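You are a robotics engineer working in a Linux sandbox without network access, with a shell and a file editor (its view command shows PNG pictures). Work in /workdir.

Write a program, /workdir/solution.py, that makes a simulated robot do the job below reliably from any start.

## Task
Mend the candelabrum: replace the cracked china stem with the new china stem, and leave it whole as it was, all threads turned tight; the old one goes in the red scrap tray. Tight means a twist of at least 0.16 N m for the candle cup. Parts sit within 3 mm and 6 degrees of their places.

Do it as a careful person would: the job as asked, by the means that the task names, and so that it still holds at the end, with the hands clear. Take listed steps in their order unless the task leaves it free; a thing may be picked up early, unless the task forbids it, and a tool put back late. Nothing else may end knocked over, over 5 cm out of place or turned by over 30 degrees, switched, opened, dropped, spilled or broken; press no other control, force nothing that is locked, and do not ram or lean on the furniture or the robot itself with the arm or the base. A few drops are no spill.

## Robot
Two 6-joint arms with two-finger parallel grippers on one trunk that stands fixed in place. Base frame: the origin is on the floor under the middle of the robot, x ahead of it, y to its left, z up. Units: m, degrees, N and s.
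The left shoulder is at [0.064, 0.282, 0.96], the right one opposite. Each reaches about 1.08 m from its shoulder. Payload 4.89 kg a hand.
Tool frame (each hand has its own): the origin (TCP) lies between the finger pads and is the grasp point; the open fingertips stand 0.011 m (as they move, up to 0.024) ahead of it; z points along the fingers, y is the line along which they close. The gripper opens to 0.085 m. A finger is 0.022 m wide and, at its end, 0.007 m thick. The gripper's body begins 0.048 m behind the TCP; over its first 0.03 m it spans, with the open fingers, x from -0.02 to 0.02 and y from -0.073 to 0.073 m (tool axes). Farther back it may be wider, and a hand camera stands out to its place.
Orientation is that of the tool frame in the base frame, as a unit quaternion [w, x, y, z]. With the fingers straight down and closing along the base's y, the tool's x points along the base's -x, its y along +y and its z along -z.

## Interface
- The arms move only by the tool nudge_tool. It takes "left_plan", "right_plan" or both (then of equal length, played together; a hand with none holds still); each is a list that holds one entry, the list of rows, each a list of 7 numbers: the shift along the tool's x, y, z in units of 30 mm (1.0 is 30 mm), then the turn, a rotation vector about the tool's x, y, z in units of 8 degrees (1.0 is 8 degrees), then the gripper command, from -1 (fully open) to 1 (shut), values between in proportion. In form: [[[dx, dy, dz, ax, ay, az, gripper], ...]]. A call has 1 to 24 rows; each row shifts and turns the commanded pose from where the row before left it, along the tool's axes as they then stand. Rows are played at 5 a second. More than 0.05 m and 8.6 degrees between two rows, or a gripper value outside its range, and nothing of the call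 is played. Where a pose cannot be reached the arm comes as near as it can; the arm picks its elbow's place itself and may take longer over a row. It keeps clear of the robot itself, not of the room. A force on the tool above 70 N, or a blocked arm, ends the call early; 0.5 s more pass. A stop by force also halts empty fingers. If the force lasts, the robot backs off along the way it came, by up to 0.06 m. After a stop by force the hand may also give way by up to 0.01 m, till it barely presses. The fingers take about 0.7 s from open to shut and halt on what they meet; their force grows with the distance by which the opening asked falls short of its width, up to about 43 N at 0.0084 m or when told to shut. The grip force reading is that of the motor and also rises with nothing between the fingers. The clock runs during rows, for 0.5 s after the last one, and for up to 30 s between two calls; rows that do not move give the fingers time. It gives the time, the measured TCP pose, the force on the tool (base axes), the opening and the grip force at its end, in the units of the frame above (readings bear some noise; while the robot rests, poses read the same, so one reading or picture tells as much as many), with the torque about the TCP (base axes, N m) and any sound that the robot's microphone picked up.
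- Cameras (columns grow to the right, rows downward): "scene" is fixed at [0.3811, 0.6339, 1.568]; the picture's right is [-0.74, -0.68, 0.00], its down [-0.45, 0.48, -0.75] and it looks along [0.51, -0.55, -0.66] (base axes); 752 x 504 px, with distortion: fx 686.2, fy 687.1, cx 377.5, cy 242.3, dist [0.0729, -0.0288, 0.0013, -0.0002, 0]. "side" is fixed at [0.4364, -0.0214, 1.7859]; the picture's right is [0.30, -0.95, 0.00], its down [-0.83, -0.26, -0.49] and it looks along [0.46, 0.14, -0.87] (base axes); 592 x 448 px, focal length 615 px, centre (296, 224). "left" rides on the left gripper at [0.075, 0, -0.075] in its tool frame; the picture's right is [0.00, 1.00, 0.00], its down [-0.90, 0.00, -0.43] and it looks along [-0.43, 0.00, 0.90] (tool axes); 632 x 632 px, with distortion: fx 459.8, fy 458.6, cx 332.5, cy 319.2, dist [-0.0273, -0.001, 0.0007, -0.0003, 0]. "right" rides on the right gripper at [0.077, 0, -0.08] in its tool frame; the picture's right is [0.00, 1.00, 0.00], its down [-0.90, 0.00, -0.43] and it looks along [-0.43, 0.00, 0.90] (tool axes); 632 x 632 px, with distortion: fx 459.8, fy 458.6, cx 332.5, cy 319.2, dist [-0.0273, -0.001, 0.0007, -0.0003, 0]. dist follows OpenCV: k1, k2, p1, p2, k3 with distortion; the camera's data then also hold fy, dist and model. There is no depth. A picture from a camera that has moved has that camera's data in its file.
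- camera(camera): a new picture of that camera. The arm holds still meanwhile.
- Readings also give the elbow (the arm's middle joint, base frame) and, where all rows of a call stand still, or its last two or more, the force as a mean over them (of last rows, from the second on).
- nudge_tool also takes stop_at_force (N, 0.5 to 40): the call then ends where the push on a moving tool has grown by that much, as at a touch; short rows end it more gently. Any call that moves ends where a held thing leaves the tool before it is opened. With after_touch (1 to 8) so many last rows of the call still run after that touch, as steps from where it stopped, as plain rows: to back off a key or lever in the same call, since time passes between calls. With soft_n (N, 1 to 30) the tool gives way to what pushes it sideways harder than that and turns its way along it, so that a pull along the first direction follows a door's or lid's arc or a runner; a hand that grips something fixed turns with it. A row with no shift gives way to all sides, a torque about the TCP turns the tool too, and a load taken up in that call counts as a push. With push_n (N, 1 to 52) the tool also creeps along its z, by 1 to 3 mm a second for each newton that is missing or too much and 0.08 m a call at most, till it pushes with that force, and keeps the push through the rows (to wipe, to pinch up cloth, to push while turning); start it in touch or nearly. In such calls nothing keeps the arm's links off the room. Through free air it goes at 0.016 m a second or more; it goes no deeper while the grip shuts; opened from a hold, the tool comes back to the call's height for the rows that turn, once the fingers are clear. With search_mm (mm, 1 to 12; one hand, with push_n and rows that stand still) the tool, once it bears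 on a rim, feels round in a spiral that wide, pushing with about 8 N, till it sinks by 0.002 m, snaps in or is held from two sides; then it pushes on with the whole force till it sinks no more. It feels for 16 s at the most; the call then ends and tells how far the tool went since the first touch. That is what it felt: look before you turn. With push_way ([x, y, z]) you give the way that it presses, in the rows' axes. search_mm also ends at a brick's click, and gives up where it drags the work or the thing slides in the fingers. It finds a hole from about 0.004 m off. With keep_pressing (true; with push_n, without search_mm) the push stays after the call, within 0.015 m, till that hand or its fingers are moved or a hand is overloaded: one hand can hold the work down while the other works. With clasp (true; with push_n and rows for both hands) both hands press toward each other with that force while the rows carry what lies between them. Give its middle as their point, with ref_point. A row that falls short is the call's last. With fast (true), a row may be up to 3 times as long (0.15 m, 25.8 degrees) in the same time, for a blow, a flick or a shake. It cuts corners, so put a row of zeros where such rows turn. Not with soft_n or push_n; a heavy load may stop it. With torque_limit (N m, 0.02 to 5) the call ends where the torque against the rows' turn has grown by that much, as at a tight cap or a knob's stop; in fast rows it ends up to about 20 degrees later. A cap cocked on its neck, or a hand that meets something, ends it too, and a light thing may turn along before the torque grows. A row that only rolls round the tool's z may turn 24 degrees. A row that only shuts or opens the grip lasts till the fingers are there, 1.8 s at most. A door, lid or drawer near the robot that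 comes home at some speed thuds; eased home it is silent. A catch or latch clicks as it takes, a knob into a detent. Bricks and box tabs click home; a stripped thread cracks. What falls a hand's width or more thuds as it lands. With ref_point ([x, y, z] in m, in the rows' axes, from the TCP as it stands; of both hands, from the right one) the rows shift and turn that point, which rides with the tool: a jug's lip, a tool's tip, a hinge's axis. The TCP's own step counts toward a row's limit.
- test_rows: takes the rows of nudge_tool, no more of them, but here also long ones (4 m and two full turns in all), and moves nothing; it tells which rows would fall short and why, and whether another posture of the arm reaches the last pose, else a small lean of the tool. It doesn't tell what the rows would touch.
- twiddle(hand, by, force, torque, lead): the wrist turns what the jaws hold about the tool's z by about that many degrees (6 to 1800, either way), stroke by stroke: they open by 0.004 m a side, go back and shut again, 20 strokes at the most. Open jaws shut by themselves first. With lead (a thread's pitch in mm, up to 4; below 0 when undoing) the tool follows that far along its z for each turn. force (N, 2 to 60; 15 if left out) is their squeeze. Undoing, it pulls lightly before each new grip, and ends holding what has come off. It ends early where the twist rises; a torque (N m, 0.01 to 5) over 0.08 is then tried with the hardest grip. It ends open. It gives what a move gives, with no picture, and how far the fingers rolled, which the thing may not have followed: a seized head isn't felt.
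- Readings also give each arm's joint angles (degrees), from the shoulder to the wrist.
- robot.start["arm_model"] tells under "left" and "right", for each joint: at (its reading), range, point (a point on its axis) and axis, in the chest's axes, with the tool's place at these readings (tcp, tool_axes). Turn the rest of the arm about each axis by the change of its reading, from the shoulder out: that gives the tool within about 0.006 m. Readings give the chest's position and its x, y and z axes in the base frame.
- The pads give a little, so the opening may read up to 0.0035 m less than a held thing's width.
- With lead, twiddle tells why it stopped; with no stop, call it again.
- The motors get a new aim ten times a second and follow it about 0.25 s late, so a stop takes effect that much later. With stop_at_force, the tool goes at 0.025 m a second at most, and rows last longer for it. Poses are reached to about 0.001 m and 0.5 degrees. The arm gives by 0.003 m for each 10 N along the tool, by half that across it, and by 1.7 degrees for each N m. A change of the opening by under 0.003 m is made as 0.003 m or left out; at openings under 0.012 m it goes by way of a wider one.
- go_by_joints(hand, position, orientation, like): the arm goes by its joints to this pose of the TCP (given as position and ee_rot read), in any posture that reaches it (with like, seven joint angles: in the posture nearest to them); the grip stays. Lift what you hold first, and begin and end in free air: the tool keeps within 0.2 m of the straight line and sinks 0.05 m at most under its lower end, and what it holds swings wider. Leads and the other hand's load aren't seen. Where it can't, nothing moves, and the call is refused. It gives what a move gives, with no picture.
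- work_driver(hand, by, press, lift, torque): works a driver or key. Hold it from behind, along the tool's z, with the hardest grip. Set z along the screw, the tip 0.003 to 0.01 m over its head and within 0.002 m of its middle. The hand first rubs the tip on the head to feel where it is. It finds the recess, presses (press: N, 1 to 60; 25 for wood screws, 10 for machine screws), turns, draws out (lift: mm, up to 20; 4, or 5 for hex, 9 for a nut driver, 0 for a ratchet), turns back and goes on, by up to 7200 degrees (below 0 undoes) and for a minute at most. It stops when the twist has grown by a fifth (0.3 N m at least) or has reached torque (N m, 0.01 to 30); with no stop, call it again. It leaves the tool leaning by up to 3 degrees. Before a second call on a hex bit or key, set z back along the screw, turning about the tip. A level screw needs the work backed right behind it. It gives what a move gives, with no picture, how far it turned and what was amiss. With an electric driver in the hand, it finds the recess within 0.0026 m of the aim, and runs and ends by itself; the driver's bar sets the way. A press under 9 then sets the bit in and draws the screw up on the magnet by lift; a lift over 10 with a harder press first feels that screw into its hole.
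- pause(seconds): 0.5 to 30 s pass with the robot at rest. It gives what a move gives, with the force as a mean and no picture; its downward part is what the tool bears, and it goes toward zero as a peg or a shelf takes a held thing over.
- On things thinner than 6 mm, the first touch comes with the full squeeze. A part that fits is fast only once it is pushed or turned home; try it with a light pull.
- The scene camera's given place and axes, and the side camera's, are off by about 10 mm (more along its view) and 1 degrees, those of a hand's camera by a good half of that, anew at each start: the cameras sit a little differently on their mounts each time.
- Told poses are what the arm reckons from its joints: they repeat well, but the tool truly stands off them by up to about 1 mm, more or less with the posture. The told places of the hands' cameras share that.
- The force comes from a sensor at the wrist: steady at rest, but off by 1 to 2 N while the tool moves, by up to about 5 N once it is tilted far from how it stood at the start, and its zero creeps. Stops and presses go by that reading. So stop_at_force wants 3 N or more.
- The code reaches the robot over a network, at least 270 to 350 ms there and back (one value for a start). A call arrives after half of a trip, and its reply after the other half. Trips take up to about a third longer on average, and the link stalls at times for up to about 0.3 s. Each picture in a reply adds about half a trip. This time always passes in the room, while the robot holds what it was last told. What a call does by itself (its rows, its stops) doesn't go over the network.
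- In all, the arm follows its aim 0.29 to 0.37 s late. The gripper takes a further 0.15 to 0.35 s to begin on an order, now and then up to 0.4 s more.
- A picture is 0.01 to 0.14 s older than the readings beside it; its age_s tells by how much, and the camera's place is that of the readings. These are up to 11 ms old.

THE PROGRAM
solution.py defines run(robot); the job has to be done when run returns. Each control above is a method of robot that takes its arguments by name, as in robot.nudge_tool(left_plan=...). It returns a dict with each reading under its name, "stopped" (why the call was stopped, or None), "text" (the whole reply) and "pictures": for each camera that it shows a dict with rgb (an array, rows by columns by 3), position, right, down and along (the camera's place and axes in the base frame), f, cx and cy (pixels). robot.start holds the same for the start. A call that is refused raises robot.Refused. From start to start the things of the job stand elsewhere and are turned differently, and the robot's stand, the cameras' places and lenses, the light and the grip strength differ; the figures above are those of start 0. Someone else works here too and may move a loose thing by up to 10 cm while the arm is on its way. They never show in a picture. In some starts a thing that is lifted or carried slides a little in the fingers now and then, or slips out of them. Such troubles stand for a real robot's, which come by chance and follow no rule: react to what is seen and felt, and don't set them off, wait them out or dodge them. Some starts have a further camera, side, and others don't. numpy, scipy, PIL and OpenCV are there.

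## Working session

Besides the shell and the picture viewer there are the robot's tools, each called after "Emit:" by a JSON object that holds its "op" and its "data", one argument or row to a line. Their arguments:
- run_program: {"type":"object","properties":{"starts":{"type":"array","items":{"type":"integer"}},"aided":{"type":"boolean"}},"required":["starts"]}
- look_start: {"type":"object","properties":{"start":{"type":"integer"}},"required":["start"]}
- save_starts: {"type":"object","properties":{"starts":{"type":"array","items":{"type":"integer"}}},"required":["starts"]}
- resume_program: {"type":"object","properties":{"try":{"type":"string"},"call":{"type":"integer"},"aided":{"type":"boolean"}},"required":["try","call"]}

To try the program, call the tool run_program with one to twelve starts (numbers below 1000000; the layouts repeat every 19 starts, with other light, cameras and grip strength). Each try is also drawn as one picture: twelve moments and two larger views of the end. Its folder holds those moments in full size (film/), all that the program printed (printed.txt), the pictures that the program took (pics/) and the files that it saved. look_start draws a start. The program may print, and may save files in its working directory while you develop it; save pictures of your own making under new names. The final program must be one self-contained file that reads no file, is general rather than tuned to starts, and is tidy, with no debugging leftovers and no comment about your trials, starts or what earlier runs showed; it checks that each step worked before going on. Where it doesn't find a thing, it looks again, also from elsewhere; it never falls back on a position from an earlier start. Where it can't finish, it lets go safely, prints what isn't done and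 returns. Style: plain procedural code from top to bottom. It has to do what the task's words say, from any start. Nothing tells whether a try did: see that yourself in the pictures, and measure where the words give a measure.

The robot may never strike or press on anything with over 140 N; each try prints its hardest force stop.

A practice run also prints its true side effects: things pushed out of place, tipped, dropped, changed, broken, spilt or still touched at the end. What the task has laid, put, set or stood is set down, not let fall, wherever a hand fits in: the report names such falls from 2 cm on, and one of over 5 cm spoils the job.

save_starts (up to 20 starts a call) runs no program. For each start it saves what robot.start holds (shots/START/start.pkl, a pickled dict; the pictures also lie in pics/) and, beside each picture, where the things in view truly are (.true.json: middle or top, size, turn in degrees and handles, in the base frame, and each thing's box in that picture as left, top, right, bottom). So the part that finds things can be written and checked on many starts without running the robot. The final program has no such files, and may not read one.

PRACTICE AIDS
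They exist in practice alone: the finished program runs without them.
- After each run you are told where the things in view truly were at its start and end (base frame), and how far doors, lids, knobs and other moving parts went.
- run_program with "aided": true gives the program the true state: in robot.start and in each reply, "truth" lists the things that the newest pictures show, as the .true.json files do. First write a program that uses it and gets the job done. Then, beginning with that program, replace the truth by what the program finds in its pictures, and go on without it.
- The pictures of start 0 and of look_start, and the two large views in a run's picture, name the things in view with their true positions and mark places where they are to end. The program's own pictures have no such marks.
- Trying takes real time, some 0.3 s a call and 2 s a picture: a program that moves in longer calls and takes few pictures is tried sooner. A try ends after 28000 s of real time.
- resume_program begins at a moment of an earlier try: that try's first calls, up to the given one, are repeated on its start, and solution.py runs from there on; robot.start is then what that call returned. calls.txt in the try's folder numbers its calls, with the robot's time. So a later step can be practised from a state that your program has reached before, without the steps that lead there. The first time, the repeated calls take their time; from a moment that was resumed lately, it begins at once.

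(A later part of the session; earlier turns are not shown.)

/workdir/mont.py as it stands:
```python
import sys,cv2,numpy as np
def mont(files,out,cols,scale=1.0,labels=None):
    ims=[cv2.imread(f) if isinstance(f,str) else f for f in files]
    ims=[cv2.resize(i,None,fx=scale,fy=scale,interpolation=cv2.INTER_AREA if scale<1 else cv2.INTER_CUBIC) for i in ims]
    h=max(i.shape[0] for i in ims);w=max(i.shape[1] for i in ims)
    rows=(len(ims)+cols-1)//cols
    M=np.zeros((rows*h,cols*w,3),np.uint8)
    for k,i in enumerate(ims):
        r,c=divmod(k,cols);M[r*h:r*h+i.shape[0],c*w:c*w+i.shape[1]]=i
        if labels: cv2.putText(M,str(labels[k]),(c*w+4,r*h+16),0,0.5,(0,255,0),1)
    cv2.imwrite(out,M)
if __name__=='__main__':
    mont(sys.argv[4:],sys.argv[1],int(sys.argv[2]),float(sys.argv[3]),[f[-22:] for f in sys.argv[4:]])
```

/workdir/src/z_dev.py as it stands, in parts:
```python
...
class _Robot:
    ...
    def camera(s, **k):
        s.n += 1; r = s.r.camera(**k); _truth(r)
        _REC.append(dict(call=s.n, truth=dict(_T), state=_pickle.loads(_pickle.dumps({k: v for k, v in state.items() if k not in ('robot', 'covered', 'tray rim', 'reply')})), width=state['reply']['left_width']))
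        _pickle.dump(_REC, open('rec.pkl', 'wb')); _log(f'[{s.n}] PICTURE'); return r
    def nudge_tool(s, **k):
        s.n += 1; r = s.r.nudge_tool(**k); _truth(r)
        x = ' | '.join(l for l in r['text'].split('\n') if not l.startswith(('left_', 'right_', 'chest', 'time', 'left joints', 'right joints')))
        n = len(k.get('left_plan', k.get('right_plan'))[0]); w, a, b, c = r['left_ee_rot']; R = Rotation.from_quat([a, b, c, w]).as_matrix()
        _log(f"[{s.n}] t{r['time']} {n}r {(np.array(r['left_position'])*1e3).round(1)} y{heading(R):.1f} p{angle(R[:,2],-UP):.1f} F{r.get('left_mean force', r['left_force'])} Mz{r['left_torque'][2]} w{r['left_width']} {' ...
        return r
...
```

```bash
cd /workdir && for s in 5 6; do echo == $s; grep -n "screw_cup" runs/013_start$s/log.txt; awk '/> screw_cup/{f=1} f' runs/013_start$s/log.txt | tail -48 | cut -c1-170; done
```

```text
== 5
31: > unscrew_cup
107: < unscrew_cup = True  
1228: > screw_cup
1331: < screw_cup = True  
  [398] t829.2 1r [671.6 121.7 973.3] y135.1 p0.2 F[0.2, -0.1, 3.5] Mz-0.03 w0.0308 
  [399] t835.2 24r [671.7 122.2 972.2] y-132.5 p0.1 F[0.4, 0.1, 1.1] Mz-0.11 w0.0308 !! stopped in row 24 (left hand): the torque grew by the amount asked; the commanded 
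  [400] t836.7 1r [671.7 122.2 972.2] y-132.4 p0.1 F[0.32, -0.07, 0.74] Mz-0.01 w0.0452 
  [401] t839.4 9r [671.6 122.2 972.3] y60.3 p0.1 F[0.6, -0.2, 0.3] Mz-0.01 w0.0452 
  [402] PICTURE
  [403] t841.5 3r [671.6 122.2 972.2] y60.0 p0.1 F[0.52, 0.04, 0.46] Mz-0.01 w0.0452 
  [404] t843.0 3r [671.6 122.  973. ] y60.0 p0.1 F[0.75, -0.01, 0.58] Mz-0.02 w0.0452 
  [405] t844.6 3r [671.6 121.9 972.5] y60.0 p0.1 F[0.79, 0.01, 0.55] Mz-0.01 w0.0452 
  [406] t845.9 2r [671.6 122.  972.5] y60.0 p0.1 F[0.74, 0.01, 0.5] Mz-0.01 w0.0452 
  [407] t847.7 1r [671.6 121.9 972.6] y59.9 p0.1 F[-0.63, 0.71, 0.78] Mz-0.01 w0.0312 
  [408] t848.8 1r [671.6 121.9 972.6] y57.0 p0.2 F[0.0, 0.5, 0.5] Mz0.1 w0.0312 
  [409] t850.2 2r [671.6 121.9 972.6] y56.9 p0.1 F[0.28, 0.41, 0.55] Mz0.04 w0.0312 
  [410] t851.3 1r [671.6 121.9 972.6] y53.8 p0.2 F[0.6, 0.4, 0.9] Mz0.12 w0.0312 
  [411] t852.6 2r [671.6 121.9 972.6] y53.7 p0.2 F[0.4, 0.33, 0.75] Mz0.04 w0.0312 
  [412] t853.8 1r [671.6 121.9 972.6] y51.2 p0.1 F[0.3, -0.1, 0.4] Mz0.14 w0.0312 
  [413] t855.1 2r [671.6 121.9 972.6] y51.1 p0.1 F[0.13, -0.14, 0.58] Mz0.05 w0.0312 
  [414] t856.2 1r [671.6 121.9 972.6] y48.2 p0.1 F[0.4, 0.2, 0.9] Mz0.14 w0.0312 
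  [415] t857.6 2r [671.6 121.9 972.6] y48.1 p0.1 F[0.54, 0.26, 0.84] Mz0.04 w0.0312 
  [416] t858.7 1r [671.6 121.9 972.6] y45.4 p0.1 F[0.6, 0.2, 0.8] Mz0.17 w0.0312 
  [417] t860.0 2r [671.6 121.9 972.6] y45.2 p0.1 F[0.45, -0.02, 0.81] Mz0.06 w0.0312 
  [418] t861.2 1r [671.6 121.9 972.6] y42.2 p0.2 F[0.7, 0.3, 1.0] Mz0.24 w0.0312 
  [419] t862.5 2r [671.6 121.9 972.6] y41.9 p0.1 F[0.47, 0.23, 0.99] Mz0.1 w0.0312 
  [420] t863.7 1r [671.6 121.9 972.6] y39.3 p0.1 F[0.8, -0.3, 0.8] Mz0.24 w0.0312 
  [421] t865.0 2r [671.6 121.9 972.6] y39.0 p0.2 F[0.57, -0.1, 0.77] Mz0.09 w0.0312 
  [422] t866.2 1r [671.6 121.9 972.6] y36.5 p0.1 F[0.5, 0.1, 0.5] Mz0.3 w0.0312 
  [423] t867.5 2r [671.6 121.9 972.6] y36.2 p0.2 F[0.56, 0.09, 0.56] Mz0.14 w0.0312 
  [424] t868.6 1r [671.6 121.9 972.6] y33.2 p0.2 F[0.5, -0.2, 0.4] Mz0.33 w0.0312 
  [425] t870.0 2r [671.6 121.9 972.6] y33.0 p0.2 F[0.73, -0.14, 0.46] Mz0.16 w0.0312 
  [426] t871.1 1r [671.6 121.9 972.6] y30.5 p0.2 F[0.6, 0.1, 0.6] Mz0.37 w0.0312 
  [427] t872.5 2r [671.6 121.9 972.6] y30.2 p0.2 F[0.73, 0.16, 0.75] Mz0.2 w0.0312 
  [428] t873.6 1r [671.6 121.9 972.5] y27.3 p0.2 F[0.6, -0.2, 0.5] Mz0.32 w0.0312 
  [429] t875.0 2r [671.6 121.9 972.5] y27.1 p0.2 F[0.55, 0.05, 0.59] Mz0.17 w0.0312 
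  [430] t876.1 1r [671.6 122.  972.5] y24.7 p0.2 F[0.4, 0.0, 0.6] Mz0.39 w0.0312 
  [431] t877.4 2r [671.6 122.  972.5] y24.2 p0.2 F[0.39, -0.01, 0.7] Mz0.21 w0.0312 
  [432] t878.6 1r [671.6 121.9 972.5] y21.6 p0.2 F[0.5, 0.0, 1.3] Mz0.37 w0.0308 
  [433] t879.9 2r [671.6 121.9 972.5] y21.3 p0.2 F[0.58, -0.06, 0.93] Mz0.23 w0.0308 
  [434] t881.0 1r [671.7 122.  972.4] y18.6 p0.2 F[0.5, -0.2, 0.6] Mz0.44 w0.0308 
  [435] t882.4 2r [671.7 121.9 972.4] y18.2 p0.2 F[0.68, 0.13, 0.75] Mz0.25 w0.0308 
  [436] t883.5 1r [671.7 122.  972.3] y15.7 p0.2 F[0.5, 0.1, 0.6] Mz0.51 w0.0308 
  [437] t884.9 2r [671.7 122.  972.3] y15.3 p0.2 F[0.55, 0.16, 0.63] Mz0.27 w0.0308 
  [438] t886.6 1r [671.8 121.9 973.1] y14.7 p0.2 F[0.34, 0.15, 0.22] Mz-0.03 w0.06 
  [439] t888.7 6r [ 671.9  121.2 1012.6] y14.7 p0.2 F[0.27, 0.0, 0.35] Mz-0.02 w0.06 
 < screw_cup = True  
< try_to = None  
> hands_clear
 [440] t890.3 1r [ 671.9  121.2 1012.5] y14.7 p0.2 F[0.26, 0.08, 0.14] Mz-0.02 w0.0851 
 [441] t893.6 12r [ 499.6  349.4 1120.4] y0.1 p0.2 F[-0.06, 0.36, 0.63] Mz-0.01 w0.0851 
< hands_clear = None  
== 6
31: > unscrew_cup
107: < unscrew_cup = True  
1090: > screw_cup
1197: < screw_cup = True  
  [361] PICTURE
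  [362] t736.7 3r [803.   70.  972.1] y59.9 p0.1 F[-0.16, 0.07, -0.21] Mz0.02 w0.0456 
  [363] t738.2 3r [803.1  70.  973.2] y59.9 p0.1 F[-0.1, 0.05, -0.29] Mz0.01 w0.0456 
  [364] t739.7 3r [803.1  70.  973.1] y60.4 p0.1 F[-0.12, -0.13, -0.3] Mz0.01 w0.0456 
  [365] t741.0 2r [803.1  70.  973.1] y60.4 p0.1 F[-0.13, -0.07, -0.28] Mz0.01 w0.0456 
  [366] t742.5 1r [803.1  70.  973.2] y60.4 p0.2 F[0.44, -0.28, 0.49] Mz0.01 w0.0311 
  [367] t743.6 1r [803.2  70.  973.2] y57.6 p0.1 F[0.7, -0.4, 2.5] Mz0.14 w0.0311 
  [368] t744.9 2r [803.2  70.  973.2] y57.5 p0.1 F[0.47, -0.31, 2.31] Mz0.07 w0.0311 
  [369] t746.0 1r [803.2  70.  973.2] y54.7 p0.1 F[0.2, -0.2, 2.3] Mz0.17 w0.0311 
  [370] t747.3 2r [803.2  70.  973.2] y54.5 p0.2 F[0.07, -0.34, 2.23] Mz0.09 w0.0311 
  [371] t748.4 1r [803.2  70.  973.2] y51.7 p0.1 F[0.2, -0.3, 2.5] Mz0.17 w0.0311 
  [372] t749.7 2r [803.2  70.  973.2] y51.4 p0.1 F[0.23, -0.3, 2.54] Mz0.09 w0.0311 
  [373] t750.8 1r [803.2  70.  973.2] y48.7 p0.3 F[0.1, -0.3, 2.4] Mz0.21 w0.0311 
  [374] t752.1 2r [803.2  70.  973.2] y48.5 p0.3 F[0.11, -0.34, 2.45] Mz0.1 w0.0311 
  [375] t753.2 1r [803.1  70.  973.2] y45.8 p0.3 F[0.0, -0.9, 2.3] Mz0.26 w0.0311 
  [376] t754.5 2r [803.1  70.  973.2] y45.5 p0.3 F[0.01, -0.72, 2.16] Mz0.13 w0.0311 
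  [377] t755.6 1r [803.1  70.  973.2] y42.9 p0.3 F[0.3, -0.3, 2.4] Mz0.3 w0.0311 
  [378] t756.9 2r [803.1  70.  973.2] y42.6 p0.3 F[0.24, -0.6, 2.55] Mz0.16 w0.0311 
  [379] t758.0 1r [803.1  70.  973.1] y40.1 p0.3 F[0.3, -0.7, 2.5] Mz0.34 w0.0311 
  [380] t759.3 2r [803.1  70.  973.1] y39.8 p0.3 F[0.3, -0.71, 2.54] Mz0.19 w0.0311 
  [381] t760.4 1r [803.1  70.1 973.1] y37.3 p0.3 F[0.3, -0.9, 3.1] Mz0.45 w0.0311 
  [382] t761.7 2r [803.1  70.1 973.1] y36.8 p0.3 F[0.2, -0.68, 2.47] Mz0.25 w0.0311 
  [383] t762.8 1r [803.2  70.1 973.1] y34.0 p0.2 F[0.3, -0.7, 1.9] Mz0.38 w0.0311 
  [384] t764.1 2r [803.2  70.1 973.1] y33.6 p0.3 F[0.43, -0.46, 2.31] Mz0.21 w0.0311 
  [385] t765.2 1r [803.3  70.1 973. ] y31.2 p0.2 F[0.1, -0.5, 2.4] Mz0.37 w0.0311 
  [386] t766.5 2r [803.2  70.1 973. ] y30.9 p0.2 F[0.34, -0.28, 2.32] Mz0.21 w0.0311 
  [387] t767.7 1r [802.9  69.9 973. ] y27.8 p0.3 F[-0.1, -0.6, 0.1] Mz0.23 w0.0311 
  [388] t769.0 2r [802.9  69.9 973. ] y27.7 p0.2 F[-0.16, -0.34, -0.17] Mz0.17 w0.0311 
  [389] t770.1 1r [803.1  70.  973. ] y25.2 p0.4 F[0.4, -0.3, -0.7] Mz0.35 w0.0308 
  [390] t771.4 2r [803.1  70.  973. ] y25.0 p0.4 F[0.6, 0.09, -0.47] Mz0.21 w0.0308 
  [391] t772.5 1r [803.2  70.1 972.9] y22.1 p0.4 F[0.2, 0.0, -0.5] Mz0.45 w0.0308 
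  [392] t773.8 2r [803.2  70.1 972.9] y21.8 p0.2 F[0.09, -0.48, -0.34] Mz0.25 w0.0308 
  [393] t774.9 1r [803.3  70.1 972.8] y19.2 p0.4 F[0.1, -0.4, -0.3] Mz0.51 w0.0308 
  [394] t776.2 2r [803.3  70.1 972.8] y18.9 p0.4 F[0.05, -0.29, -0.09] Mz0.31 w0.0308 
  [395] t777.3 1r [803.1  69.9 972.8] y16.3 p0.3 F[1.1, 1.5, -0.2] Mz0.42 w0.0308 
  [396] t778.6 2r [803.2  69.8 972.8] y15.9 p0.4 F[0.05, 0.04, -0.18] Mz0.23 w0.0308 
  [397] t779.8 1r [803.2  69.8 972.8] y13.4 p0.5 F[-0.3, -0.5, -0.6] Mz0.58 w0.0311 
  [398] t781.1 2r [803.2  69.8 972.8] y12.9 p0.3 F[-0.05, -0.41, -0.09] Mz0.38 w0.0311 
  [399] t782.2 1r [803.2  69.8 972.8] y10.1 p0.5 F[0.0, -0.7, -0.1] Mz0.51 w0.0311 
  [400] t783.5 2r [803.2  69.8 972.8] y9.8 p0.5 F[0.03, -0.34, -0.15] Mz0.32 w0.0311 
  [401] t785.2 1r [803.2  69.8 972.8] y9.2 p0.5 F[-0.11, -0.17, -0.18] Mz0.01 w0.0605 
  [402] t787.3 6r [ 803.2   69.9 1012.5] y9.2 p0.5 F[-0.38, -0.08, -0.43] Mz0.01 w0.0605 
 < screw_cup = True  
< try_to = None  
> hands_clear
 [403] t788.8 1r [ 803.2   69.9 1012.5] y9.2 p0.5 F[-0.12, -0.16, -0.61] Mz0.01 w0.0851 
 [404] t792.7 15r [ 499.3  348.5 1120.7] y0.2 p0.2 F[-0.65, 0.02, -0.44] Mz0.01 w0.0851 
< hands_clear = None  
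```

```bash
cd /workdir && ls runs | tail -30; ls runs/013_start5; cat runs/013_start5/printed.txt; for f in runs/013_start5/*.txt runs/013_start5/*.json; do echo $f; wc $f; done; tail -5 runs/013_start5/calls.txt | cut -c1-300
```

```text
002_start2
003_start2
004_start2
005_start2
006_start2
007_start2
008_start2
009_start2
010_start0
010_start1
010_start12
010_start17
010_start5
010_start6
011_start0
011_start1
011_start12
011_start17
011_start3
011_start4
011_start5
011_start6
012_start6
013_start12
013_start5
013_start6
calls.txt
film
film.png
log.txt
pics
printed.txt
rec.pkl
solution.py
The candelabrum is mended and the cracked stem is in the tray.
sim time 893.6
runs/013_start5/calls.txt
 441 1764 9713 runs/013_start5/calls.txt
runs/013_start5/log.txt
 1336 11034 68140 runs/013_start5/log.txt
runs/013_start5/printed.txt
 2 15 78 runs/013_start5/printed.txt
runs/013_start5/*.json
437 884.9 s nudge_tool
438 886.6 s nudge_tool
439 888.7 s nudge_tool
440 890.3 s nudge_tool
441 893.6 s nudge_toolwc: 'runs/013_start5/*.json': No such file or directory
```

```bash
cd /workdir && cat off.py; cat t7.py; grep -v '^ \[ *-\?0\.' runs/013_start12/log.txt | head -60 | cut -c1-200
```

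```text
"""offline harness"""
import glob,json,pickle,os,sys,time
import numpy as np,cv2
from mont import mont
np.set_printoptions(suppress=True,linewidth=200,precision=4)
exec(''.join(open(f).read() for f in sorted(glob.glob('src/[a-e]_*.py'))),globals())
def raw(f):
    d=json.load(open(f.replace('.png','.json'))); d['rgb']=cv2.imread(f)[:,:,::-1].copy(); return d
def qR(q): return Rotation.from_quat(list(q[1:])+[q[0]]).as_matrix()
NM={'marble foot':'foot','cracked china stem':'old stem','new china stem':'new stem','brass collar':'collar','brass arm piece':'arm piece','drip pan':'drip pan','candle cup':'candle cup'}
HH={'foot':0.09,'old stem':0.04,'new stem':0.04,'collar':0.008,'arm piece':0.028,'drip pan':0.007,'candle cup':0.0215}
def tposes(T):
    return {NM[n]:(np.array(t['centre'])-HH[NM[n]]*UP,turn('z',t['yaw'])) for n,t in T.items() if n in NM}
RUNS=sorted(glob.glob('runs/011_*'))
CACHE={}
class Lazy(dict):
    def __missing__(s,k):
        if k not in ('fine','coarse'): raise KeyError(k)
        key=(s['file'],k)
        if key not in CACHE:
            if len(CACHE)>120: CACHE.pop(next(iter(CACHE)))
            CACHE[key]=edge_field(s['rgb'],1.0 if k=='fine' else 2.0)
        return CACHE[key]
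def load_run(d,idx=None):
    fs=sorted(glob.glob(d+'/pics/*_left.png'))[1:]; R=json.load(open(d+'/rec.json'))
    r=R[6]['read']; tm=compose(invert((np.array(r['left_position']),qR(r['left_ee_rot']))),told_camera(raw(fs[6])))
    if not os.path.exists(d+'/mount.pkl'):
        pics=[develop(raw(f),tm,0.085) for f in fs[:6]]; t=time.time(); m,n=calibrate(pics); print(d,n,time.time()-t); pickle.dump(m,open(d+'/mount.pkl','wb'))
    m=pickle.load(open(d+'/mount.pkl','rb')); out=[]; K={}
    for i,(f,r) in enumerate(zip(fs,R)):
        K.update(tposes(r['truth']))
        if idx is not None and i not in idx: out.append(None); continue
        p=develop(raw(f),tm,r['read']['left_width']); p['eye'],p['axes']=compose(p['tool'],m); p['truth']=dict(K); p['tag']=r['tag']; p['held']=NM.get(r['held']); p['T']=r['truth']; p['file']=f; del p['fine'],p['coarse']; out.append(Lazy(p))
    return out
def draw(p,things,others={},S=3,pad=15,gain=1.3,size=None,box=None):
    pts,ac=outline(p,things,others); px=project(p,pts)
    if len(px)==0: px=np.array([[300,300.]])
    lo=np.maximum(px.min(0)-pad,0).astype(int); hi=np.minimum(px.max(0)+pad,631).astype(int)
    if box is not None: lo,hi=np.array(box[:2]),np.array(box[2:])
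    if size: S=size/max(hi-lo)
    im=cv2.resize(np.clip(255*(p['rgb'][lo[1]:hi[1],lo[0]:hi[0],::-1]/255.*gain)**0.8,0,255).astype(np.uint8),None,fx=S,fy=S,interpolation=cv2.INTER_CUBIC)
    for q in (px-lo+0.5)*S-0.5: cv2.circle(im,tuple(np.round(q*16).astype(int)),int(16*(1 if S>2 else 0.6)),(0,255,0),-1,cv2.LINE_AA,4)
    return im
def grid(r,s,axes=np.eye(3)[:2]):
    a=np.arange(-r,r+1e-9,s); return np.stack(np.meshgrid(a,a),-1).reshape(-1,2)@axes
def rest(K,*n): return {k:v for k,v in K.items() if k not in n}
from off import *
for d in RUNS:
    P=load_run(d,range(7))[:7]; K=P[6]['truth']; t=time.time()
    state.clear(); state.update(held=None,things={},stack=['foot','old stem',*UPPER_PARTS],mount=None)
    take_stock('new stem',P[:6]); T=[x for p in P for n,x in p['T'].items() if 'tray' in n][-1]; B=[x for p in P for n,x in p['T'].items() if 'board' in n][-1]
    print(d,round(time.time()-t,1),{n:((state['things'][n][0]-K[n][0])*1e3).round(1).tolist() for n in ('foot','new stem')},round((heading(state['things']['arm piece'][1])-heading(K['arm piece'][1])+90)%180-90,1),
      (state['tray'].mean(0)-np.array(T.get('top',T.get('centre'))[:2])*1e3).round(1),cv2.minAreaRect(state['tray'])[1],((state['board'].mean(0)-B['centre'][:2])*1e3).round(),np.diff(state['board'],axis=0),[round(match(P[:6],{n:state['things'][n]},apart_from(n)),2) for n in state['things']])
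import pickle
for s in range(0,19,4):
    d=pickle.load(open(f'shots/{s}/start.pkl','rb')); print(arm_links((np.array(d['left_position']),qR(d['left_ee_rot'])))[0],d['left_elbow'])
[1] t2.5 8r [ 485.6  280.2 1188.6] y-0.0 p0.0 F[0.1, -0.2, 0.4] Mz0.01 w0.0853 
> first_survey
 [2] t5.4 9r [ 619.9  500.1 1169.5] y-0.2 p9.8 F[0.41, 0.93, 0.86] Mz-0.03 w0.0853 
 [3] PICTURE
 [4] t9.1 10r [ 620.6  199.4 1171.7] y0.4 p10.1 F[0.14, 0.29, 1.03] Mz-0.02 w0.0853 
 [5] PICTURE
 [6] t12.5 9r [ 618.9  -79.4 1169.8] y0.1 p10.1 F[-0.37, 0.39, 0.96] Mz-0.01 w0.0853 
 [7] PICTURE
 < map_board [pic,pic,pic] = True  
 [8] t16.5 11r [ 819.7   55.3 1102.7] y44.6 p10.0 F[0.16, 1.03, 0.8] Mz-0.01 w0.0853 
 [9] PICTURE
 [10] t20.8 13r [ 737.9  108.2 1026.1] y0.4 p34.9 F[-0.55, 2.0, 1.87] Mz-0.22 w0.0853 
 [11] PICTURE
 [12] t24.2 9r [ 837.9  107.3 1081.2] y-0.1 p3.1 F[-0.58, 0.41, 0.74] Mz0.01 w0.0853 
 [13] PICTURE
 [14] t28.3 12r [ 844.2  152.9 1107.2] y-60.2 p5.1 F[0.05, -0.44, 0.47] Mz0.0 w0.0853 
 [15] PICTURE
 < calibrate [pic,pic,pic,pic,pic,pic,pic] = [[ 73.5   7.9 -79.1] yaw 89.6 tilt 25.1,1071]  
 < map_board [pic,pic,pic,pic,pic,pic,pic] = True  
 < refit [foot,old stem,collar,drip pan,candle cup] [pic,pic,pic,pic] 0.03 = True 0.76 [876.1 117.3 768.4] yaw -0.0 tilt 0.0 true err [-0.9  0.3 -0.6] yaw -101.0 tilt 0 
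 < refit [arm piece] [pic,pic,pic,pic] 0.002 = True 0.74 [876.2 117.2 898.4] yaw 79.1 tilt 0.0 true err [-0.8  0.2 -0.6] yaw -101.0 tilt 0 
< first_survey = [pic,pic,pic,pic,pic,pic,pic]  
> take_stock new stem [pic,pic,pic,pic,pic,pic,pic]
 < map_board [pic,pic,pic,pic,pic,pic,pic] = True  
 < find_tray [pic,pic,pic,pic,pic,pic,pic] = True  
 < refit [foot,old stem,collar,drip pan,candle cup] [pic,pic,pic,pic,pic,pic,pic] 0.03 = True 0.76 [876.3 117.1 768.9] yaw -0.0 tilt 0.0 true err [-0.7  0.1 -0.1] yaw -101.0 tilt 0 
 < refit [arm piece] [pic,pic,pic,pic,pic,pic,pic] 0.002 = True 0.73 [876.4 117.1 899. ] yaw 79.1 tilt 0.0 true err [-0.6  0.1 -0. ] yaw -101.0 tilt 0 
 < find_loose new stem [pic,pic,pic,pic,pic,pic,pic] = True [762.5 114.5 768.7] yaw -0.0 tilt 0.0 true err [-0.5  0.5 -0.3] yaw -52.0 tilt 0 0.87 
< take_stock = None  
> try_to set_aside candle cup
 > unscrew_cup
  [16] t41.3 13r [ 876.   117.4 1005.3] y0.1 p0.4 F[0.1, 0.09, 0.43] Mz0.02 w0.0504 
  [17] PICTURE
  < refit [foot,old stem,collar,arm piece,drip pan,candle cup] [pic] 0.012 = True 0.76 [876.2 117.5 769. ] yaw 0.1 tilt 0.0 true err [-0.8  0.5 -0. ] yaw -101.0 tilt 0 
  < refit [candle cup] [pic] 0.001 = True 0.75 [876.3 117.6 937. ] yaw 0.1 tilt 0.0 true err [-0.7  0.6  0.5] yaw -101.0 tilt 0 
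  [18] t43.7 3r [ 876.9  117.8 1005.6] y0.1 p0.5 F[0.29, 0.03, 0.37] Mz0.0 w0.0504 
  [19] t45.4 3r [ 875.6  117.1 1005.4] y0.1 p0.4 F[0.57, 0.22, 0.52] Mz0.01 w0.0504 
  [20] t47.0 3r [ 876.1  117.2 1005.1] y-0.3 p0.2 F[0.32, 0.0, 0.49] Mz0.0 w0.0504 
  [21] t49.9 9r [876.4 117.9 972.1] y-0.3 p0.2 F[0.67, 0.19, 0.43] Mz0.02 w0.0504 
  [22] t52.1 6r [876.1 118.4 972.1] y-134.8 p0.0 F[0.6, -0.4, 0.4] Mz0.01 w0.0504 
  [23] t53.8 3r [876.5 117.4 972.2] y-135.3 p0.0 F[0.72, -0.26, 0.56] Mz0.01 w0.0504 
  [24] t55.4 3r [876.5 117.4 972.3] y-134.8 p0.0 F[0.48, -0.14, 0.53] Mz0.01 w0.0504 
  [25] t57.2 1r [877.1 116.9 972.5] y-134.8 p0.0 F[2.07, -1.09, 0.97] Mz0.01 w0.0308 
  [26] t61.0 13r [876.7 116.7 973.8] y135.0 p0.1 F[3.4, -2.4, 0.3] Mz-0.02 w0.0308 
  [27] t62.9 1r [876.2 117.7 973.7] y135.2 p0.1 F[1.55, -0.8, 0.27] Mz-0.01 w0.0452 
  [28] t66.3 12r [876.2 117.5 973.9] y-134.8 p0.1 F[0.7, 0.4, 0.0] Mz0.02 w0.0452 
  [29] t68.0 3r [876.2 117.5 973.2] y-134.8 p0.1 F[0.81, 0.22, 0.3] Mz0.0 w0.0452 
  [30] t70.5 1r [876.6 117.  973.4] y-134.8 p0.1 F[3.01, -1.09, 1.16] Mz0.01 w0.0308 
  [31] t74.1 13r [876.4 117.  974.6] y134.8 p0.2 F[3.3, -2.3, -0.2] Mz-0.02 w0.0308 
  [32] t75.8 1r [875.9 117.8 974.4] y135.0 p0.2 F[1.16, -0.72, 0.14] Mz-0.01 w0.0452 
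  [33] t79.2 12r [876.2 117.6 974.3] y-135.0 p0.3 F[0.8, 0.1, 0.1] Mz0.02 w0.0452 
  [34] t80.8 3r [876.1 117.5 974.5] y-135.0 p0.4 F[0.85, 0.06, 0.1] Mz-0.01 w0.0452 
  [35] t82.5 3r [876.2 117.4 974.4] y-135.0 p0.5 F[0.46, 0.1, 0.57] Mz0.01 w0.0452 
  [36] t84.2 3r [876.2 117.4 974.1] y-135.0 p0.3 F[1.01, -0.34, 0.2] Mz0.01 w0.0452 
  [37] t86.5 1r [876.1 116.8 974.6] y-135.0 p0.2 F[2.75, -1.53, 1.7] Mz0.0 w0.0308 
  [38] t90.2 13r [876.2 117.4 975.7] y134.9 p0.2 F[2.3, -0.8, 2.5] Mz-0.02 w0.0308 
  [39] t91.8 1r [876.4 117.4 974.6] y135.0 p0.2 F[1.07, -0.21, 0.75] Mz0.01 w0.0452 
  [40] t95.3 12r [876.2 117.4 974.9] y-135.2 p0.3 F[0.3, 0.0, 0.6] Mz0.0 w0.0452 
  [41] t96.9 3r [876.2 117.2 974.9] y-134.7 p0.1 F[0.65, -0.08, 0.25] Mz-0.01 w0.0452 
  [42] t98.6 3r [876.3 118.1 975. ] y-135.2 p0.1 F[0.77, -0.24, 0.39] Mz0.01 w0.0452 
```

```bash
cd /workdir && for d in runs/00[1-9]*; do echo "== $d $(wc -l < $d/printed.txt)"; done; head -c 3000 runs/002_start2/printed.txt; ls; cat NOTES* 2>/dev/null | head
```

```text
== runs/002_start2 41
== runs/003_start2 36
== runs/004_start2 43
== runs/005_start2 28
== runs/006_start2 0
== runs/007_start2 0
== runs/008_start2 0
== runs/009_start2 0
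<class 'list'> [{'name': 'marble foot', 'centre': [0.762, 0.204, 0.859], 'size': [0.122, 0.122, 0.18], 'yaw': -94.0, 'tilt': 0, 'foot_top_z': [0.769, 0.949]}, {'name': 'new china stem', 'centre': [0.712, -0.111, 0.809], 'size': [0.043, 0.043, 0.08], 'yaw': -105.0, 'tilt': 0, 'foot_top_z': [0.769, 0.849]}, {'name': 'brass collar', 'centre': [0.762, 0.204, 0.891], 'size': [0.036, 0.036, 0.016], 'yaw': -94.0, 'tilt': 0, 'foot_top_z': [0.883, 0.899]}, {'name': 'brass arm piece', 'centre': [0.762, 0.204, 0.927], 'size': [0.236, 0.048, 0.058], 'yaw': -94.0, 'tilt': 0, 'foot_top_z': [0.898, 0.956]}, {'name': 'drip pan', 'centre': [0.762, 0.204, 0.93], 'size': [0.055, 0.052, 0.014], 'yaw': -94.0, 'tilt': 0, 'foot_top_z': [0.923, 0.937]}, {'name': 'candle cup', 'centre': [0.762, 0.204, 0.958], 'size': [0.032, 0.032, 0.043], 'yaw': -94.0, 'tilt': 0, 'foot_top_z': [0.937, 0.98]}, {'name': 'cracked china stem', 'centre': [0.762, 0.204, 0.843], 'size': [0.043, 0.043, 0.08], 'yaw': -94.0, 'tilt': 0, 'foot_top_z': [0.803, 0.883]}, {'name': 'red scrap tray', 'top': [0.788, -0.217, 0.773], 'size': [0.112, 0.136], 'yaw': -90.0}]
move left [0.612 0.204 1.12 ] err mm [-0.4 -0.5 -0.2] deg 0.23 F [0.2, 0.0, -0.6] w 0.0851 None t 2.0
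time: 2.0
left_position: [0.6116, 0.2035, 1.1198]
left_ee_rot: [0.0, 0.0, 1.0, 0.002]
left_force: [0.2, 0.0, -0.6]
left_torque: [-0.02, 0.04, 0.0]
left_width: 0.0851
left_finger_force: 0.1
left_joint angles: [8.4, 11.7, 0.0, 80.5, 92.1, 90.2, 8.4]
left_elbow: [0.144, 0.3999, 1.376]
right_position: [0.5428, -0.1416, 1.1465]
right_ee_rot: [0.0, 0.0, 1.0, -0.001]
right_force: [-0.5, 0.4, 0.3]
right_torque: [-0.06, -0.07, 0.01]
right_width: 0.0851
right_finger_force: 0.0
right_joint angles: [16.1, 6.7, 0.0, 82.4, 89.1, 90.1, 16.1]
right_elbow: [0.105, -0.4001, 1.3822]
left joints allow a turn about the tool's z of: [180.0, -160.0]
chest position: [-0.0002, -0.0001, 0.9601]
chest axes: [[1.0, -0.0001, 0.0], [0.0001, 1.0, 0.0], [0.0, 0.0, 1.0]]
dict_keys(['stopped', 'text', 'time', 'left_position', 'left_ee_rot', 'left_force', 'left_torque', 'left_width', 'left_finger_force', 'left_joint angles', 'left_elbow', 'right_position', 'right_ee_rot', 'right_force', 'right_torque', 'right_width', 'right_finger_force', 'right_joint angles', 'right_elbow', "left joints allow a turn about the tool's z of", 'chest position', 'chest axes', 'truth', 'pictures']) dict_keys([])
move left [0.6418 0.204  1.0003] err mm [-0.1  0.1  0.6] deg 0.59 F [-2.5, 1.9, -0.8] w 0.0851 None t 4.3
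taken
dict_keys(['stopped', 'text', 'taken', 'truth', 'pictures'])
Traceback (most recent call last):
  File "solution.py", line 65, in run
    p,R=look_at(h,[c[0],c[1],0.93],0.16,0,55); move(h,p,R); cam(h)
                                               ~~~~^^^^^^^
aided1.py
aided2.py
build.sh
cal.pkl
cal.py
chk.py
crop.py
ed.py
ex.py
fitprof.py
geo.py
lg.sh
lib0.py
mont.py
off.py
pics
prof.py
runs
sec.pkl
shots
solution.py
src
start0
summ.py
t1.py
t2.py
t3.py
t4.py
t5.py
t6.py
t7.py
v
```

```bash
cd /workdir && for d in runs/00[3-9]*; do echo "== $d"; ls $d; done; grep -i "twiddle\|torque\|Mz" runs/00[3-9]*/printed.txt runs/00[3-9]*/log*.txt 2>/dev/null | cut -c1-220 | head -70
```

```text
== runs/003_start2
calls.txt
film
film.png
pics
printed.txt
solution.py
== runs/004_start2
calls.txt
film
film.png
pics
printed.txt
solution.py
== runs/005_start2
calls.txt
film
film.png
pics
printed.txt
solution.py
== runs/006_start2
calls.txt
film
film.png
log.txt
pics
printed.txt
solution.py
== runs/007_start2
calls.txt
film
film.png
log.txt
pics
printed.txt
solution.py
== runs/008_start2
calls.txt
film
film.png
log.txt
pics
printed.txt
solution.py
== runs/009_start2
calls.txt
film
film.png
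log.txt
pics
printed.txt
solution.py
runs/003_start2/printed.txt:left_torque: [-0.02, 0.04, 0.0]
runs/003_start2/printed.txt:right_torque: [-0.06, -0.07, 0.01]
runs/003_start2/printed.txt:dict_keys(['stopped', 'text', 'time', 'left_position', 'left_ee_rot', 'left_force', 'left_torque', 'left_width', 'left_finger_force', 'left_joint angles', 'left_elbow', 'right_position', 'righ
runs/004_start2/printed.txt:twiddle {'by': -180, 'force': 30, 'lead': -2} [0.762, 0.2034, 0.9765] [0.002, -0.002, 1.0, 0.001] w 0.0455 0.1 F [0.0, 0.2, -0.6] [-0.04, 0.0, 0.01] t 30.8 fingers rolled: -180.0 | strokes: 3
runs/004_start2/printed.txt:dict_keys(['stopped', 'text', 'time', 'left_position', 'left_ee_rot', 'left_force', 'left_mean force', 'left_torque', 'left_width', 'left_finger_force', 'left_joint angles', 'left_elbow', 'rig
runs/004_start2/printed.txt:twiddle {'by': -180, 'force': 30, 'lead': -2} [0.7622, 0.2033, 0.9769] [0.003, -0.004, 1.0, 0.002] w 0.0455 0.1 F [0.0, -0.1, -0.4] [0.0, 0.02, 0.01] t 56.9 fingers rolled: -180.0 | strokes: 3
runs/004_start2/printed.txt:twiddle {'by': -180, 'force': 30, 'lead': -2} [0.7622, 0.2034, 0.9768] [0.004, -0.002, 1.0, 0.005] w 0.0455 0.1 F [0.1, -0.1, -0.4] [0.01, 0.02, 0.0] t 82.7 fingers rolled: -180.0 | strokes: 3
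runs/004_start2/printed.txt:twiddle {'by': -180, 'force': 30, 'lead': -2} [0.762, 0.2035, 0.9774] [0.003, -0.003, 1.0, 0.009] w 0.0455 0.2 F [0.4, 0.3, -0.8] [-0.06, 0.06, 0.0] t 107.6 fingers rolled: -180.0 | strokes: 3
runs/004_start2/printed.txt:twiddle {'by': -180, 'force': 30, 'lead': -2} [0.7623, 0.2034, 0.9778] [0.002, -0.006, 1.0, 0.015] w 0.0455 0.1 F [0.2, 0.0, -0.3] [0.0, 0.04, 0.0] t 132.9 fingers rolled: -180.0 | strokes: 3
runs/004_start2/printed.txt:twiddle {'by': -180, 'force': 30, 'lead': -2} [0.7621, 0.2034, 0.9789] [0.003, -0.006, 1.0, 0.018] w 0.0455 0.1 F [-0.2, 0.5, -0.4] [-0.09, -0.03, 0.0] t 159.0 fingers rolled: -180.0 | strokes
runs/004_start2/printed.txt:twiddle {'by': -180, 'force': 30, 'lead': -2} [0.762, 0.2035, 0.9798] [0.003, -0.003, 1.0, 0.02] w 0.0455 0.0 F [-0.1, 0.5, -0.8] [-0.07, -0.02, -0.01] t 185.1 fingers rolled: -180.0 | strokes
runs/004_start2/printed.txt:twiddle {'by': -180, 'force': 30, 'lead': -2} [0.7625, 0.2034, 0.9803] [0.002, -0.002, 1.0, 0.024] w 0.0455 0.1 F [-0.4, 0.2, -0.5] [-0.04, -0.06, -0.01] t 212.2 fingers rolled: -180.0 | strok
runs/005_start2/printed.txt:twiddle {'by': -360, 'force': 20, 'lead': -1.25} [0.7619, 0.2034, 0.9821] [0.001, -0.003, 1.0, 0.022] w 0.0455 0.1 F [-0.2, -0.1, -0.6] [0.0, -0.03, -0.01] t 255.3 fingers rolled: -360.0 | str
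runs/005_start2/printed.txt:twiddle {'by': -360, 'force': 20, 'lead': -1.25} [0.7619, 0.2036, 0.9831] [0.001, -0.003, 1.0, 0.02] w 0.0455 0.0 F [-0.4, 0.1, -0.7] [-0.02, -0.04, -0.01] t 299.1 fingers rolled: -360.0 | str
runs/005_start2/printed.txt:twiddle {'by': -360, 'force': 20, 'lead': -1.25} [0.7586, 0.2021, 0.9899] [-0.017, 0.941, -0.339, -0.008] w 0.0311 26.4 F [-0.1, 0.4, -1.2] [-0.07, 0.0, -0.01] t 334.1 fingers rolled: -321.0 |
runs/005_start2/printed.txt:left_torque: [-0.07, 0.0, -0.01]
runs/005_start2/printed.txt:right_torque: [-0.08, -0.09, 0.02]
```

```bash
cd /workdir && grep -n -i "tight\|twist\|Mz\| T " runs/008_start2/log.txt | head -10 | cut -c1-200; echo; tail -70 runs/011_start0/log.txt | cut -c1-200; cat summ.py | head -30
```

```text
12:   T marble foot [0.762, 0.204, 0.859] -94.0 0 [0.769, 0.949]
13:   T new china stem [0.712, -0.111, 0.809] -105.0 0 [0.769, 0.849]
14:   T red scrap tray None -90.0 None None
15:   T blue felt board [0.761, 0.118, 0.773] -90.0 0 [0.76, 0.787]
34:   T marble foot [0.762, 0.204, 0.859] -93.0 0 [0.769, 0.949]
35:   T brass arm piece [0.762, 0.204, 0.927] -93.0 0 [0.898, 0.956]
45:   T candle cup [0.685, 0.488, 0.79] 151.0 0 [0.769, 0.812]
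61:   T drip pan [0.687, 0.408, 0.776] -180.0 0 [0.769, 0.783]
77:   T brass arm piece [0.831, 0.391, 0.814] -90.0 12 [0.761, 0.866]
93:   T brass collar [0.685, 0.328, 0.777] -93.0 0 [0.769, 0.785]

move [0.8569 0.2675 1.    ] err [ 0.7 -0.4 -0.2] 0.26 F[-0.5, 0.3, 0.2] M[-0.05, -0.09, 0.01] w 0.0725 0.1 t325.0 
   T marble foot [0.857, 0.267, 0.859] -122.0 0 [0.769, 0.949]
   T drip pan [0.857, 0.267, 0.93] -122.0 0 [0.923, 0.937]
move [0.79   0.535  0.9998] err [-0.8  0.5 -0.3] 0.5 F[-0.6, 0.1, 0.5] M[0.0, -0.09, 0.02] w 0.0524 0.1 t328.1 
move [0.79   0.535  0.8743] err [-0.6  0.   0.4] 0.51 F[-0.5, -0.2, 0.9] M[0.0, -0.07, 0.01] w 0.0524 0.0 t329.8 
move [0.79   0.535  0.8043] err [ 0.5  0.4 -0.3] 0.34 F[-0.7, 0.3, 0.9] M[-0.04, -0.09, 0.01] w 0.0524 0.1 t332.1 
grip 0 [0.7905, 0.5354, 0.8044] F[-0.47, 0.19, 1.59] M[0.01, -0.04, 0.0] w 0.0311 42.5 t333.8 
   H gripped candle cup [0. 0. 0.] -1.0 0 w 0.0311 t 333.8
move [0.79  0.535 1.005] err [ 0.7  0.3 -0.4] 0.41 F[-0.3, -0.1, -0.4] M[0.01, -0.03, 0.01] w 0.0311 42.7 t336.6 
   H lifted candle cup [0.1 0.2 0.2] 0.0 1 w 0.0311 t 336.6
move [0.857 0.267 1.005] err [-0.4 -0.1  0.5] 0.53 F[0.0, 1.9, -0.5] M[-0.29, 0.02, 0.01] w 0.0311 42.6 t341.0 
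   H carried candle cup [0.5 0.8 1.1] 134.0 0 w 0.0311 t 341.0
move [0.8566 0.2679 0.988 ] err [0.1 0.3 0. ] 0.14 F[-0.6, 0.7, 0.0] M[-0.11, -0.1, 0.01] w 0.0311 43.0 t342.8 
move [0.8566 0.2679 0.977 ] err [ 0.1 -0.5  2.7] 0.23 F[-0.3, -0.1, 1.4] M[-0.05, -0.03, 0.03] w 0.0311 42.9 t346.1 stopped in row 12 (left hand): the force on the tool changed by as much as was asked
   H entered candle cup [-0.1  0.4  0.3] 135.0 0 w 0.0311 t 346.1
   entered at 0.9437 True
roll 270 [0.8563, 0.2666, 0.9789] [0.002, 0.924, 0.383, 0.001] F[0.7, -2.5, 1.2] M[-0.08, -0.05, 0.02] w 0.0311 42.2 t350.6 
   T candle cup [0.857, 0.267, 0.965] -136.0 0 [0.943, 0.986]
grip 0.045 [0.8563, 0.2682, 0.9788] F[0.06, -0.62, 0.89] M[-0.08, 0.02, 0.01] w 0.0451 0.1 t352.1 
roll -270 [0.8564, 0.2682, 0.9788] [0.001, 0.924, -0.382, -0.002] F[-0.4, -0.2, 0.2] M[0.02, -0.05, 0.01] w 0.0451 0.1 t355.4 
move [0.8566 0.2679 0.9788] err [-0.3  0.3  0.2] 0.47 F[-0.5, 0.3, 0.7] M[-0.05, -0.06, 0.01] w 0.0451 0.1 t356.5 
roll 270 [0.856, 0.2664, 0.9782] [-0.002, 0.925, 0.38, 0.002] F[0.8, -2.5, 3.7] M[0.07, 0.24, 0.03] w 0.0311 43.1 t362.4 
   T candle cup [0.857, 0.267, 0.964] -46.0 0 [0.942, 0.986]
grip 0.045 [0.8561, 0.2663, 0.9782] F[0.06, 0.28, 0.22] M[-0.06, -0.05, 0.02] w 0.0451 0.1 t364.4 
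roll -270 [0.8569, 0.2677, 0.9776] [-0.002, 0.924, -0.383, 0.004] F[-0.4, -0.2, 0.5] M[0.02, -0.06, 0.02] w 0.0451 0.0 t367.6 
move [0.8566 0.2679 0.9778] err [-0.3  0.4 -0.2] 0.26 F[-0.1, -0.5, 0.4] M[0.07, -0.02, 0.0] w 0.0451 0.2 t368.7 
roll 270 [0.8557, 0.2661, 0.9769] [0.0, 0.924, 0.383, 0.0] F[-2.0, -2.2, 1.3] M[-0.1, -0.12, 0.03] w 0.0311 42.5 t374.3 
   T candle cup [0.857, 0.267, 0.963] 44.0 0 [0.942, 0.985]
grip 0.045 [0.8562, 0.2666, 0.977] F[-0.96, 0.26, 0.61] M[-0.06, -0.11, 0.02] w 0.0451 0.1 t376.2 
roll -270 [0.8562, 0.2682, 0.9768] [0.0, 0.925, -0.381, 0.0] F[-0.3, 0.1, 0.0] M[-0.03, -0.05, 0.01] w 0.0451 0.0 t379.4 
move [0.8566 0.2679 0.9769] err [ 0.4 -0.7 -0.3] 0.08 F[-0.3, 0.1, -0.3] M[-0.04, -0.04, 0.02] w 0.0451 0.1 t380.7 
roll 270 [0.8568, 0.267, 0.9757] [0.0, 0.925, 0.38, 0.0] F[-0.2, 0.0, 0.9] M[-0.01, -0.02, 0.03] w 0.0311 42.6 t386.6 
   T candle cup [0.857, 0.267, 0.962] 134.0 0 [0.941, 0.984]
grip 0.045 [0.8568, 0.267, 0.9757] F[-0.27, 0.03, 0.6] M[-0.03, -0.06, 0.03] w 0.0451 0.1 t388.1 
roll -270 [0.857, 0.2671, 0.9757] [0.002, 0.925, -0.381, -0.002] F[0.0, 0.4, 0.4] M[-0.06, 0.01, 0.02] w 0.0451 0.0 t391.4 
move [0.8566 0.2679 0.9759] err [ 0.2  0.6 -0.2] 0.59 F[-0.6, 0.1, 0.5] M[-0.02, -0.09, 0.01] w 0.0451 0.1 t392.5 
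roll 270 [0.8561, 0.2667, 0.9747] [-0.002, 0.925, 0.379, 0.0] F[-0.5, -3.8, 1.6] M[0.05, -0.02, 0.05] w 0.0311 42.5 t397.6 
   T candle cup [0.857, 0.267, 0.961] -136.0 0 [0.94, 0.983]
grip 0.045 [0.8565, 0.2683, 0.9753] F[-0.23, -1.01, 0.71] M[-0.04, -0.03, 0.02] w 0.0451 0.0 t399.3 
roll -270 [0.8568, 0.2686, 0.9747] [0.0, 0.923, -0.385, -0.001] F[-0.1, -0.4, 0.4] M[0.07, -0.01, 0.01] w 0.0451 0.0 t402.6 
move [0.8566 0.2679 0.975 ] err [-0.8  0.1  0.3] 0.12 F[-0.2, 1.1, 0.6] M[-0.17, -0.01, 0.02] w 0.0451 0.1 t403.7 
roll 270 [0.8562, 0.2667, 0.9743] [0.0, 0.925, 0.38, 0.0] F[-0.5, -3.0, 1.1] M[0.0, -0.09, 0.06] w 0.0311 42.8 t409.6 
   T candle cup [0.857, 0.267, 0.96] -47.0 0 [0.939, 0.982]
grip 0.045 [0.8561, 0.2683, 0.9745] F[-0.38, -1.23, 0.9] M[0.02, -0.03, 0.01] w 0.0451 0.1 t411.1 
roll -270 [0.8567, 0.2675, 0.9746] [-0.001, 0.924, -0.382, 0.0] F[-0.4, -0.4, 0.7] M[0.04, -0.07, 0.02] w 0.0451 0.0 t414.4 
move [0.8566 0.2679 0.9741] err [-0.6  0.5 -0.6] 0.18 F[0.0, 0.2, 0.8] M[-0.03, 0.0, 0.03] w 0.0451 0.1 t415.5 
roll 270 [0.8555, 0.267, 0.973] [0.001, 0.925, 0.38, 0.0] F[-2.0, -2.9, 1.9] M[0.03, 0.07, 0.05] w 0.0311 43.2 t420.6 
   T candle cup [0.857, 0.268, 0.959] 43.0 0 [0.938, 0.981]
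grip 0.045 [0.8558, 0.267, 0.9728] F[-0.72, 0.08, 0.54] M[-0.06, -0.04, 0.03] w 0.0451 0.0 t422.6 
roll -270 [0.8565, 0.2676, 0.9724] [0.0, 0.924, -0.383, 0.001] F[-0.1, 0.1, 0.3] M[-0.02, -0.01, 0.02] w 0.0451 0.1 t425.9 
move [0.8566 0.2679 0.9731] err [-0.9  0.6  0.7] 0.29 F[0.1, 0.2, -0.3] M[-0.04, 0.02, 0.01] w 0.0451 0.0 t427.0 
roll 270 [0.8551, 0.2668, 0.9727] [0.0, 0.924, 0.383, -0.002] F[-2.4, -0.7, 0.9] M[-0.04, -0.03, -0.07] w 0.0311 42.7 t434.6 stopped in row 24 (left hand): the torque grew by the amount asked; the com
   T candle cup [0.856, 0.268, 0.958] 133.0 0 [0.937, 0.98]
   T marble foot [0.856, 0.268, 0.859] -123.0 0 [0.769, 0.949]
   T brass arm piece [0.856, 0.268, 0.927] -123.0 0 [0.898, 0.956]
   T candle cup [0.856, 0.268, 0.958] 133.0 0 [0.937, 0.98]
   Q 0.1 -137.2 [129.0, -123.0, -123.0, -123.0]
   Q 0.12 -141.0 [126.0, -123.0, -123.0, -123.0]
   Q 0.17 -144.9 [122.0, -125.0, -125.0, -124.0]
   Q 0.17 -148.9 [118.0, -125.0, -125.0, -124.0]
   Q 0.17 -152.7 [114.0, -125.0, -125.0, -125.0]
   Q 0.23 -156.6 [110.0, -125.0, -125.0, -125.0]
   Q 0.2 -160.8 [106.0, -126.0, -126.0, -126.0]
   Q 0.35 -164.5 [102.0, -127.0, -127.0, -126.0]
grip 0.06 [0.856, 0.2674, 0.9726] F[-0.36, 0.79, -0.22] M[-0.12, -0.05, 0.02] w 0.0605 0.1 t448.1 
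move [0.8566 0.2679 1.01  ] err [-0.1  0.  -0.1] 0.0 F[-0.7, 1.0, -0.3] M[-0.14, -0.1, 0.02] w 0.0605 0.1 t449.2 
move [0.7566 0.2679 1.08  ] err [ 0.  -0.5 -0.7] 0.54 F[0.0, -0.1, -0.3] M[0.02, 0.0, 0.02] w 0.0605 0.1 t454.3 
   T marble foot [0.857, 0.268, 0.859] -126.0 0 [0.769, 0.949]
   T brass arm piece [0.858, 0.268, 0.927] -127.0 0 [0.898, 0.956]
   T candle cup [0.857, 0.268, 0.958] 102.0 0 [0.937, 0.98]
import json,glob,pickle,sys
import numpy as np
for s in sorted(int(x.split('/')[1]) for x in glob.glob('shots/*')):
    d=pickle.load(open(f'shots/{s}/start.pkl','rb'))
    th={}
    for f in glob.glob(f'shots/{s}/pics/*.true.json'):
        for t in json.load(open(f))['things']:
            th[t['name']]=t
    print('== start',s,list(d['pictures']),d['left_position'],d['right_position'],d['chest position'])
    for n,t in sorted(th.items()):
        print('   ',n,t.get('centre',t.get('top')),t['size'],t['yaw'],t.get('foot_top_z'))
```

```bash
cd /workdir && grep -v '^ \[ *-\?0\.' runs/013_start6/log.txt | sed -n 30,46p | cut -c1-150; cat > solution.py <<'E'
import numpy as np
from scipy.spatial.transform import Rotation
def run(robot):
    def go(rows):
        r = robot.nudge_tool(left_plan=[rows])
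        w,x,y,z = r['left_ee_rot']; R = Rotation.from_quat([x,y,z,w]).as_matrix()
        t = {t['name']: t for t in r.get('truth', [])}
        return round(float(np.degrees(np.arctan2(-R[0,1],R[1,1]))),1), r['left_torque'][2], r['stopped'], [l for l in r['text'].split('\n') if 'sound' in l or 'crack' in l]
    def yaws():
        t = {t['name']: t for t in robot.camera(camera='left')['truth']}
        return [t.get(n, {}).get('yaw') for n in ('marble foot','brass arm piece','candle cup')]
    still = [0,0,0,0,0,0,1]
    print(go([still]*2), robot.start['left_finger_force'], yaws())
    for sign, n in ((-1, 16), (1, 36)):
        for i in range(n):
            a = go([[0,0,0,0,0,sign*3/8,1]]); b = go([still]*2)
            print(sign, a[:2], b[:2], a[2] or '', a[3] or '', b[3] or '', yaws() if i % 4 == 3 else '')
    for i in range(3):
        print(go([still]*10))
    go([[0,0,0,0,0,0,-0.4]]); print(yaws())
E
```

```text
> try_to set_aside candle cup
 > unscrew_cup
  [16] t39.5 13r [ 803.3   69.4 1014.3] y-0.1 p0.3 F[0.09, -0.15, 0.34] Mz0.01 w0.0504 
  [17] PICTURE
  < refit [foot,old stem,collar,arm piece,drip pan,candle cup] [pic] 0.012 = True 0.76 [802.5  69.4 769. ] yaw 0.0 tilt 0.0 true err [-0.5  0.4 -0. ] 
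  < refit [candle cup] [pic] 0.001 = True 0.67 [802.7  69.4 937. ] yaw 0.0 tilt 0.0 true err [-0.3  0.4  0.5] yaw -47.0 tilt 0 
  [18] t41.7 3r [ 801.9   69.6 1014.1] y-0.1 p0.3 F[-0.15, 0.04, 0.35] Mz0.0 w0.0504 
  [19] t43.2 3r [ 803.2   69.3 1014.3] y-0.1 p0.3 F[-0.13, 0.13, 0.3] Mz0.0 w0.0504 
  [20] t44.7 3r [ 802.1   69.4 1014.6] y0.3 p0.5 F[0.09, -0.08, 0.14] Mz0.0 w0.0504 
  [21] t47.8 11r [802.1  69.2 972.7] y-0.1 p0.3 F[-0.01, -0.16, 0.51] Mz0.01 w0.0504 
  [22] t50.0 6r [801.9  69.3 972.8] y-135.3 p0.2 F[0.1, 0.1, 0.6] Mz0.0 w0.0504 
  [23] t51.5 3r [802.5  68.8 971.5] y-135.0 p0.2 F[0.0, 0.06, 0.02] Mz0.02 w0.0504 
  [24] t53.0 3r [803.2  69.6 972.5] y-135.0 p0.3 F[-0.02, 0.02, 0.09] Mz0.01 w0.0504 
  [25] t54.5 3r [802.5  70.5 972.8] y-135.0 p0.3 F[0.02, -0.31, 0.02] Mz0.01 w0.0504 
  [26] t56.6 1r [802.1  68.8 973.1] y-135.1 p0.1 F[-0.08, -1.85, 0.43] Mz0.02 w0.0311 
  [27] t60.0 13r [802.   70.3 974.1] y135.2 p0.2 F[0.5, 1.3, 2.1] Mz-0.02 w0.0311 
  [28] t61.6 1r [802.   70.2 973. ] y135.3 p0.2 F[0.07, 0.26, 1.07] Mz0.01 w0.0456 
```

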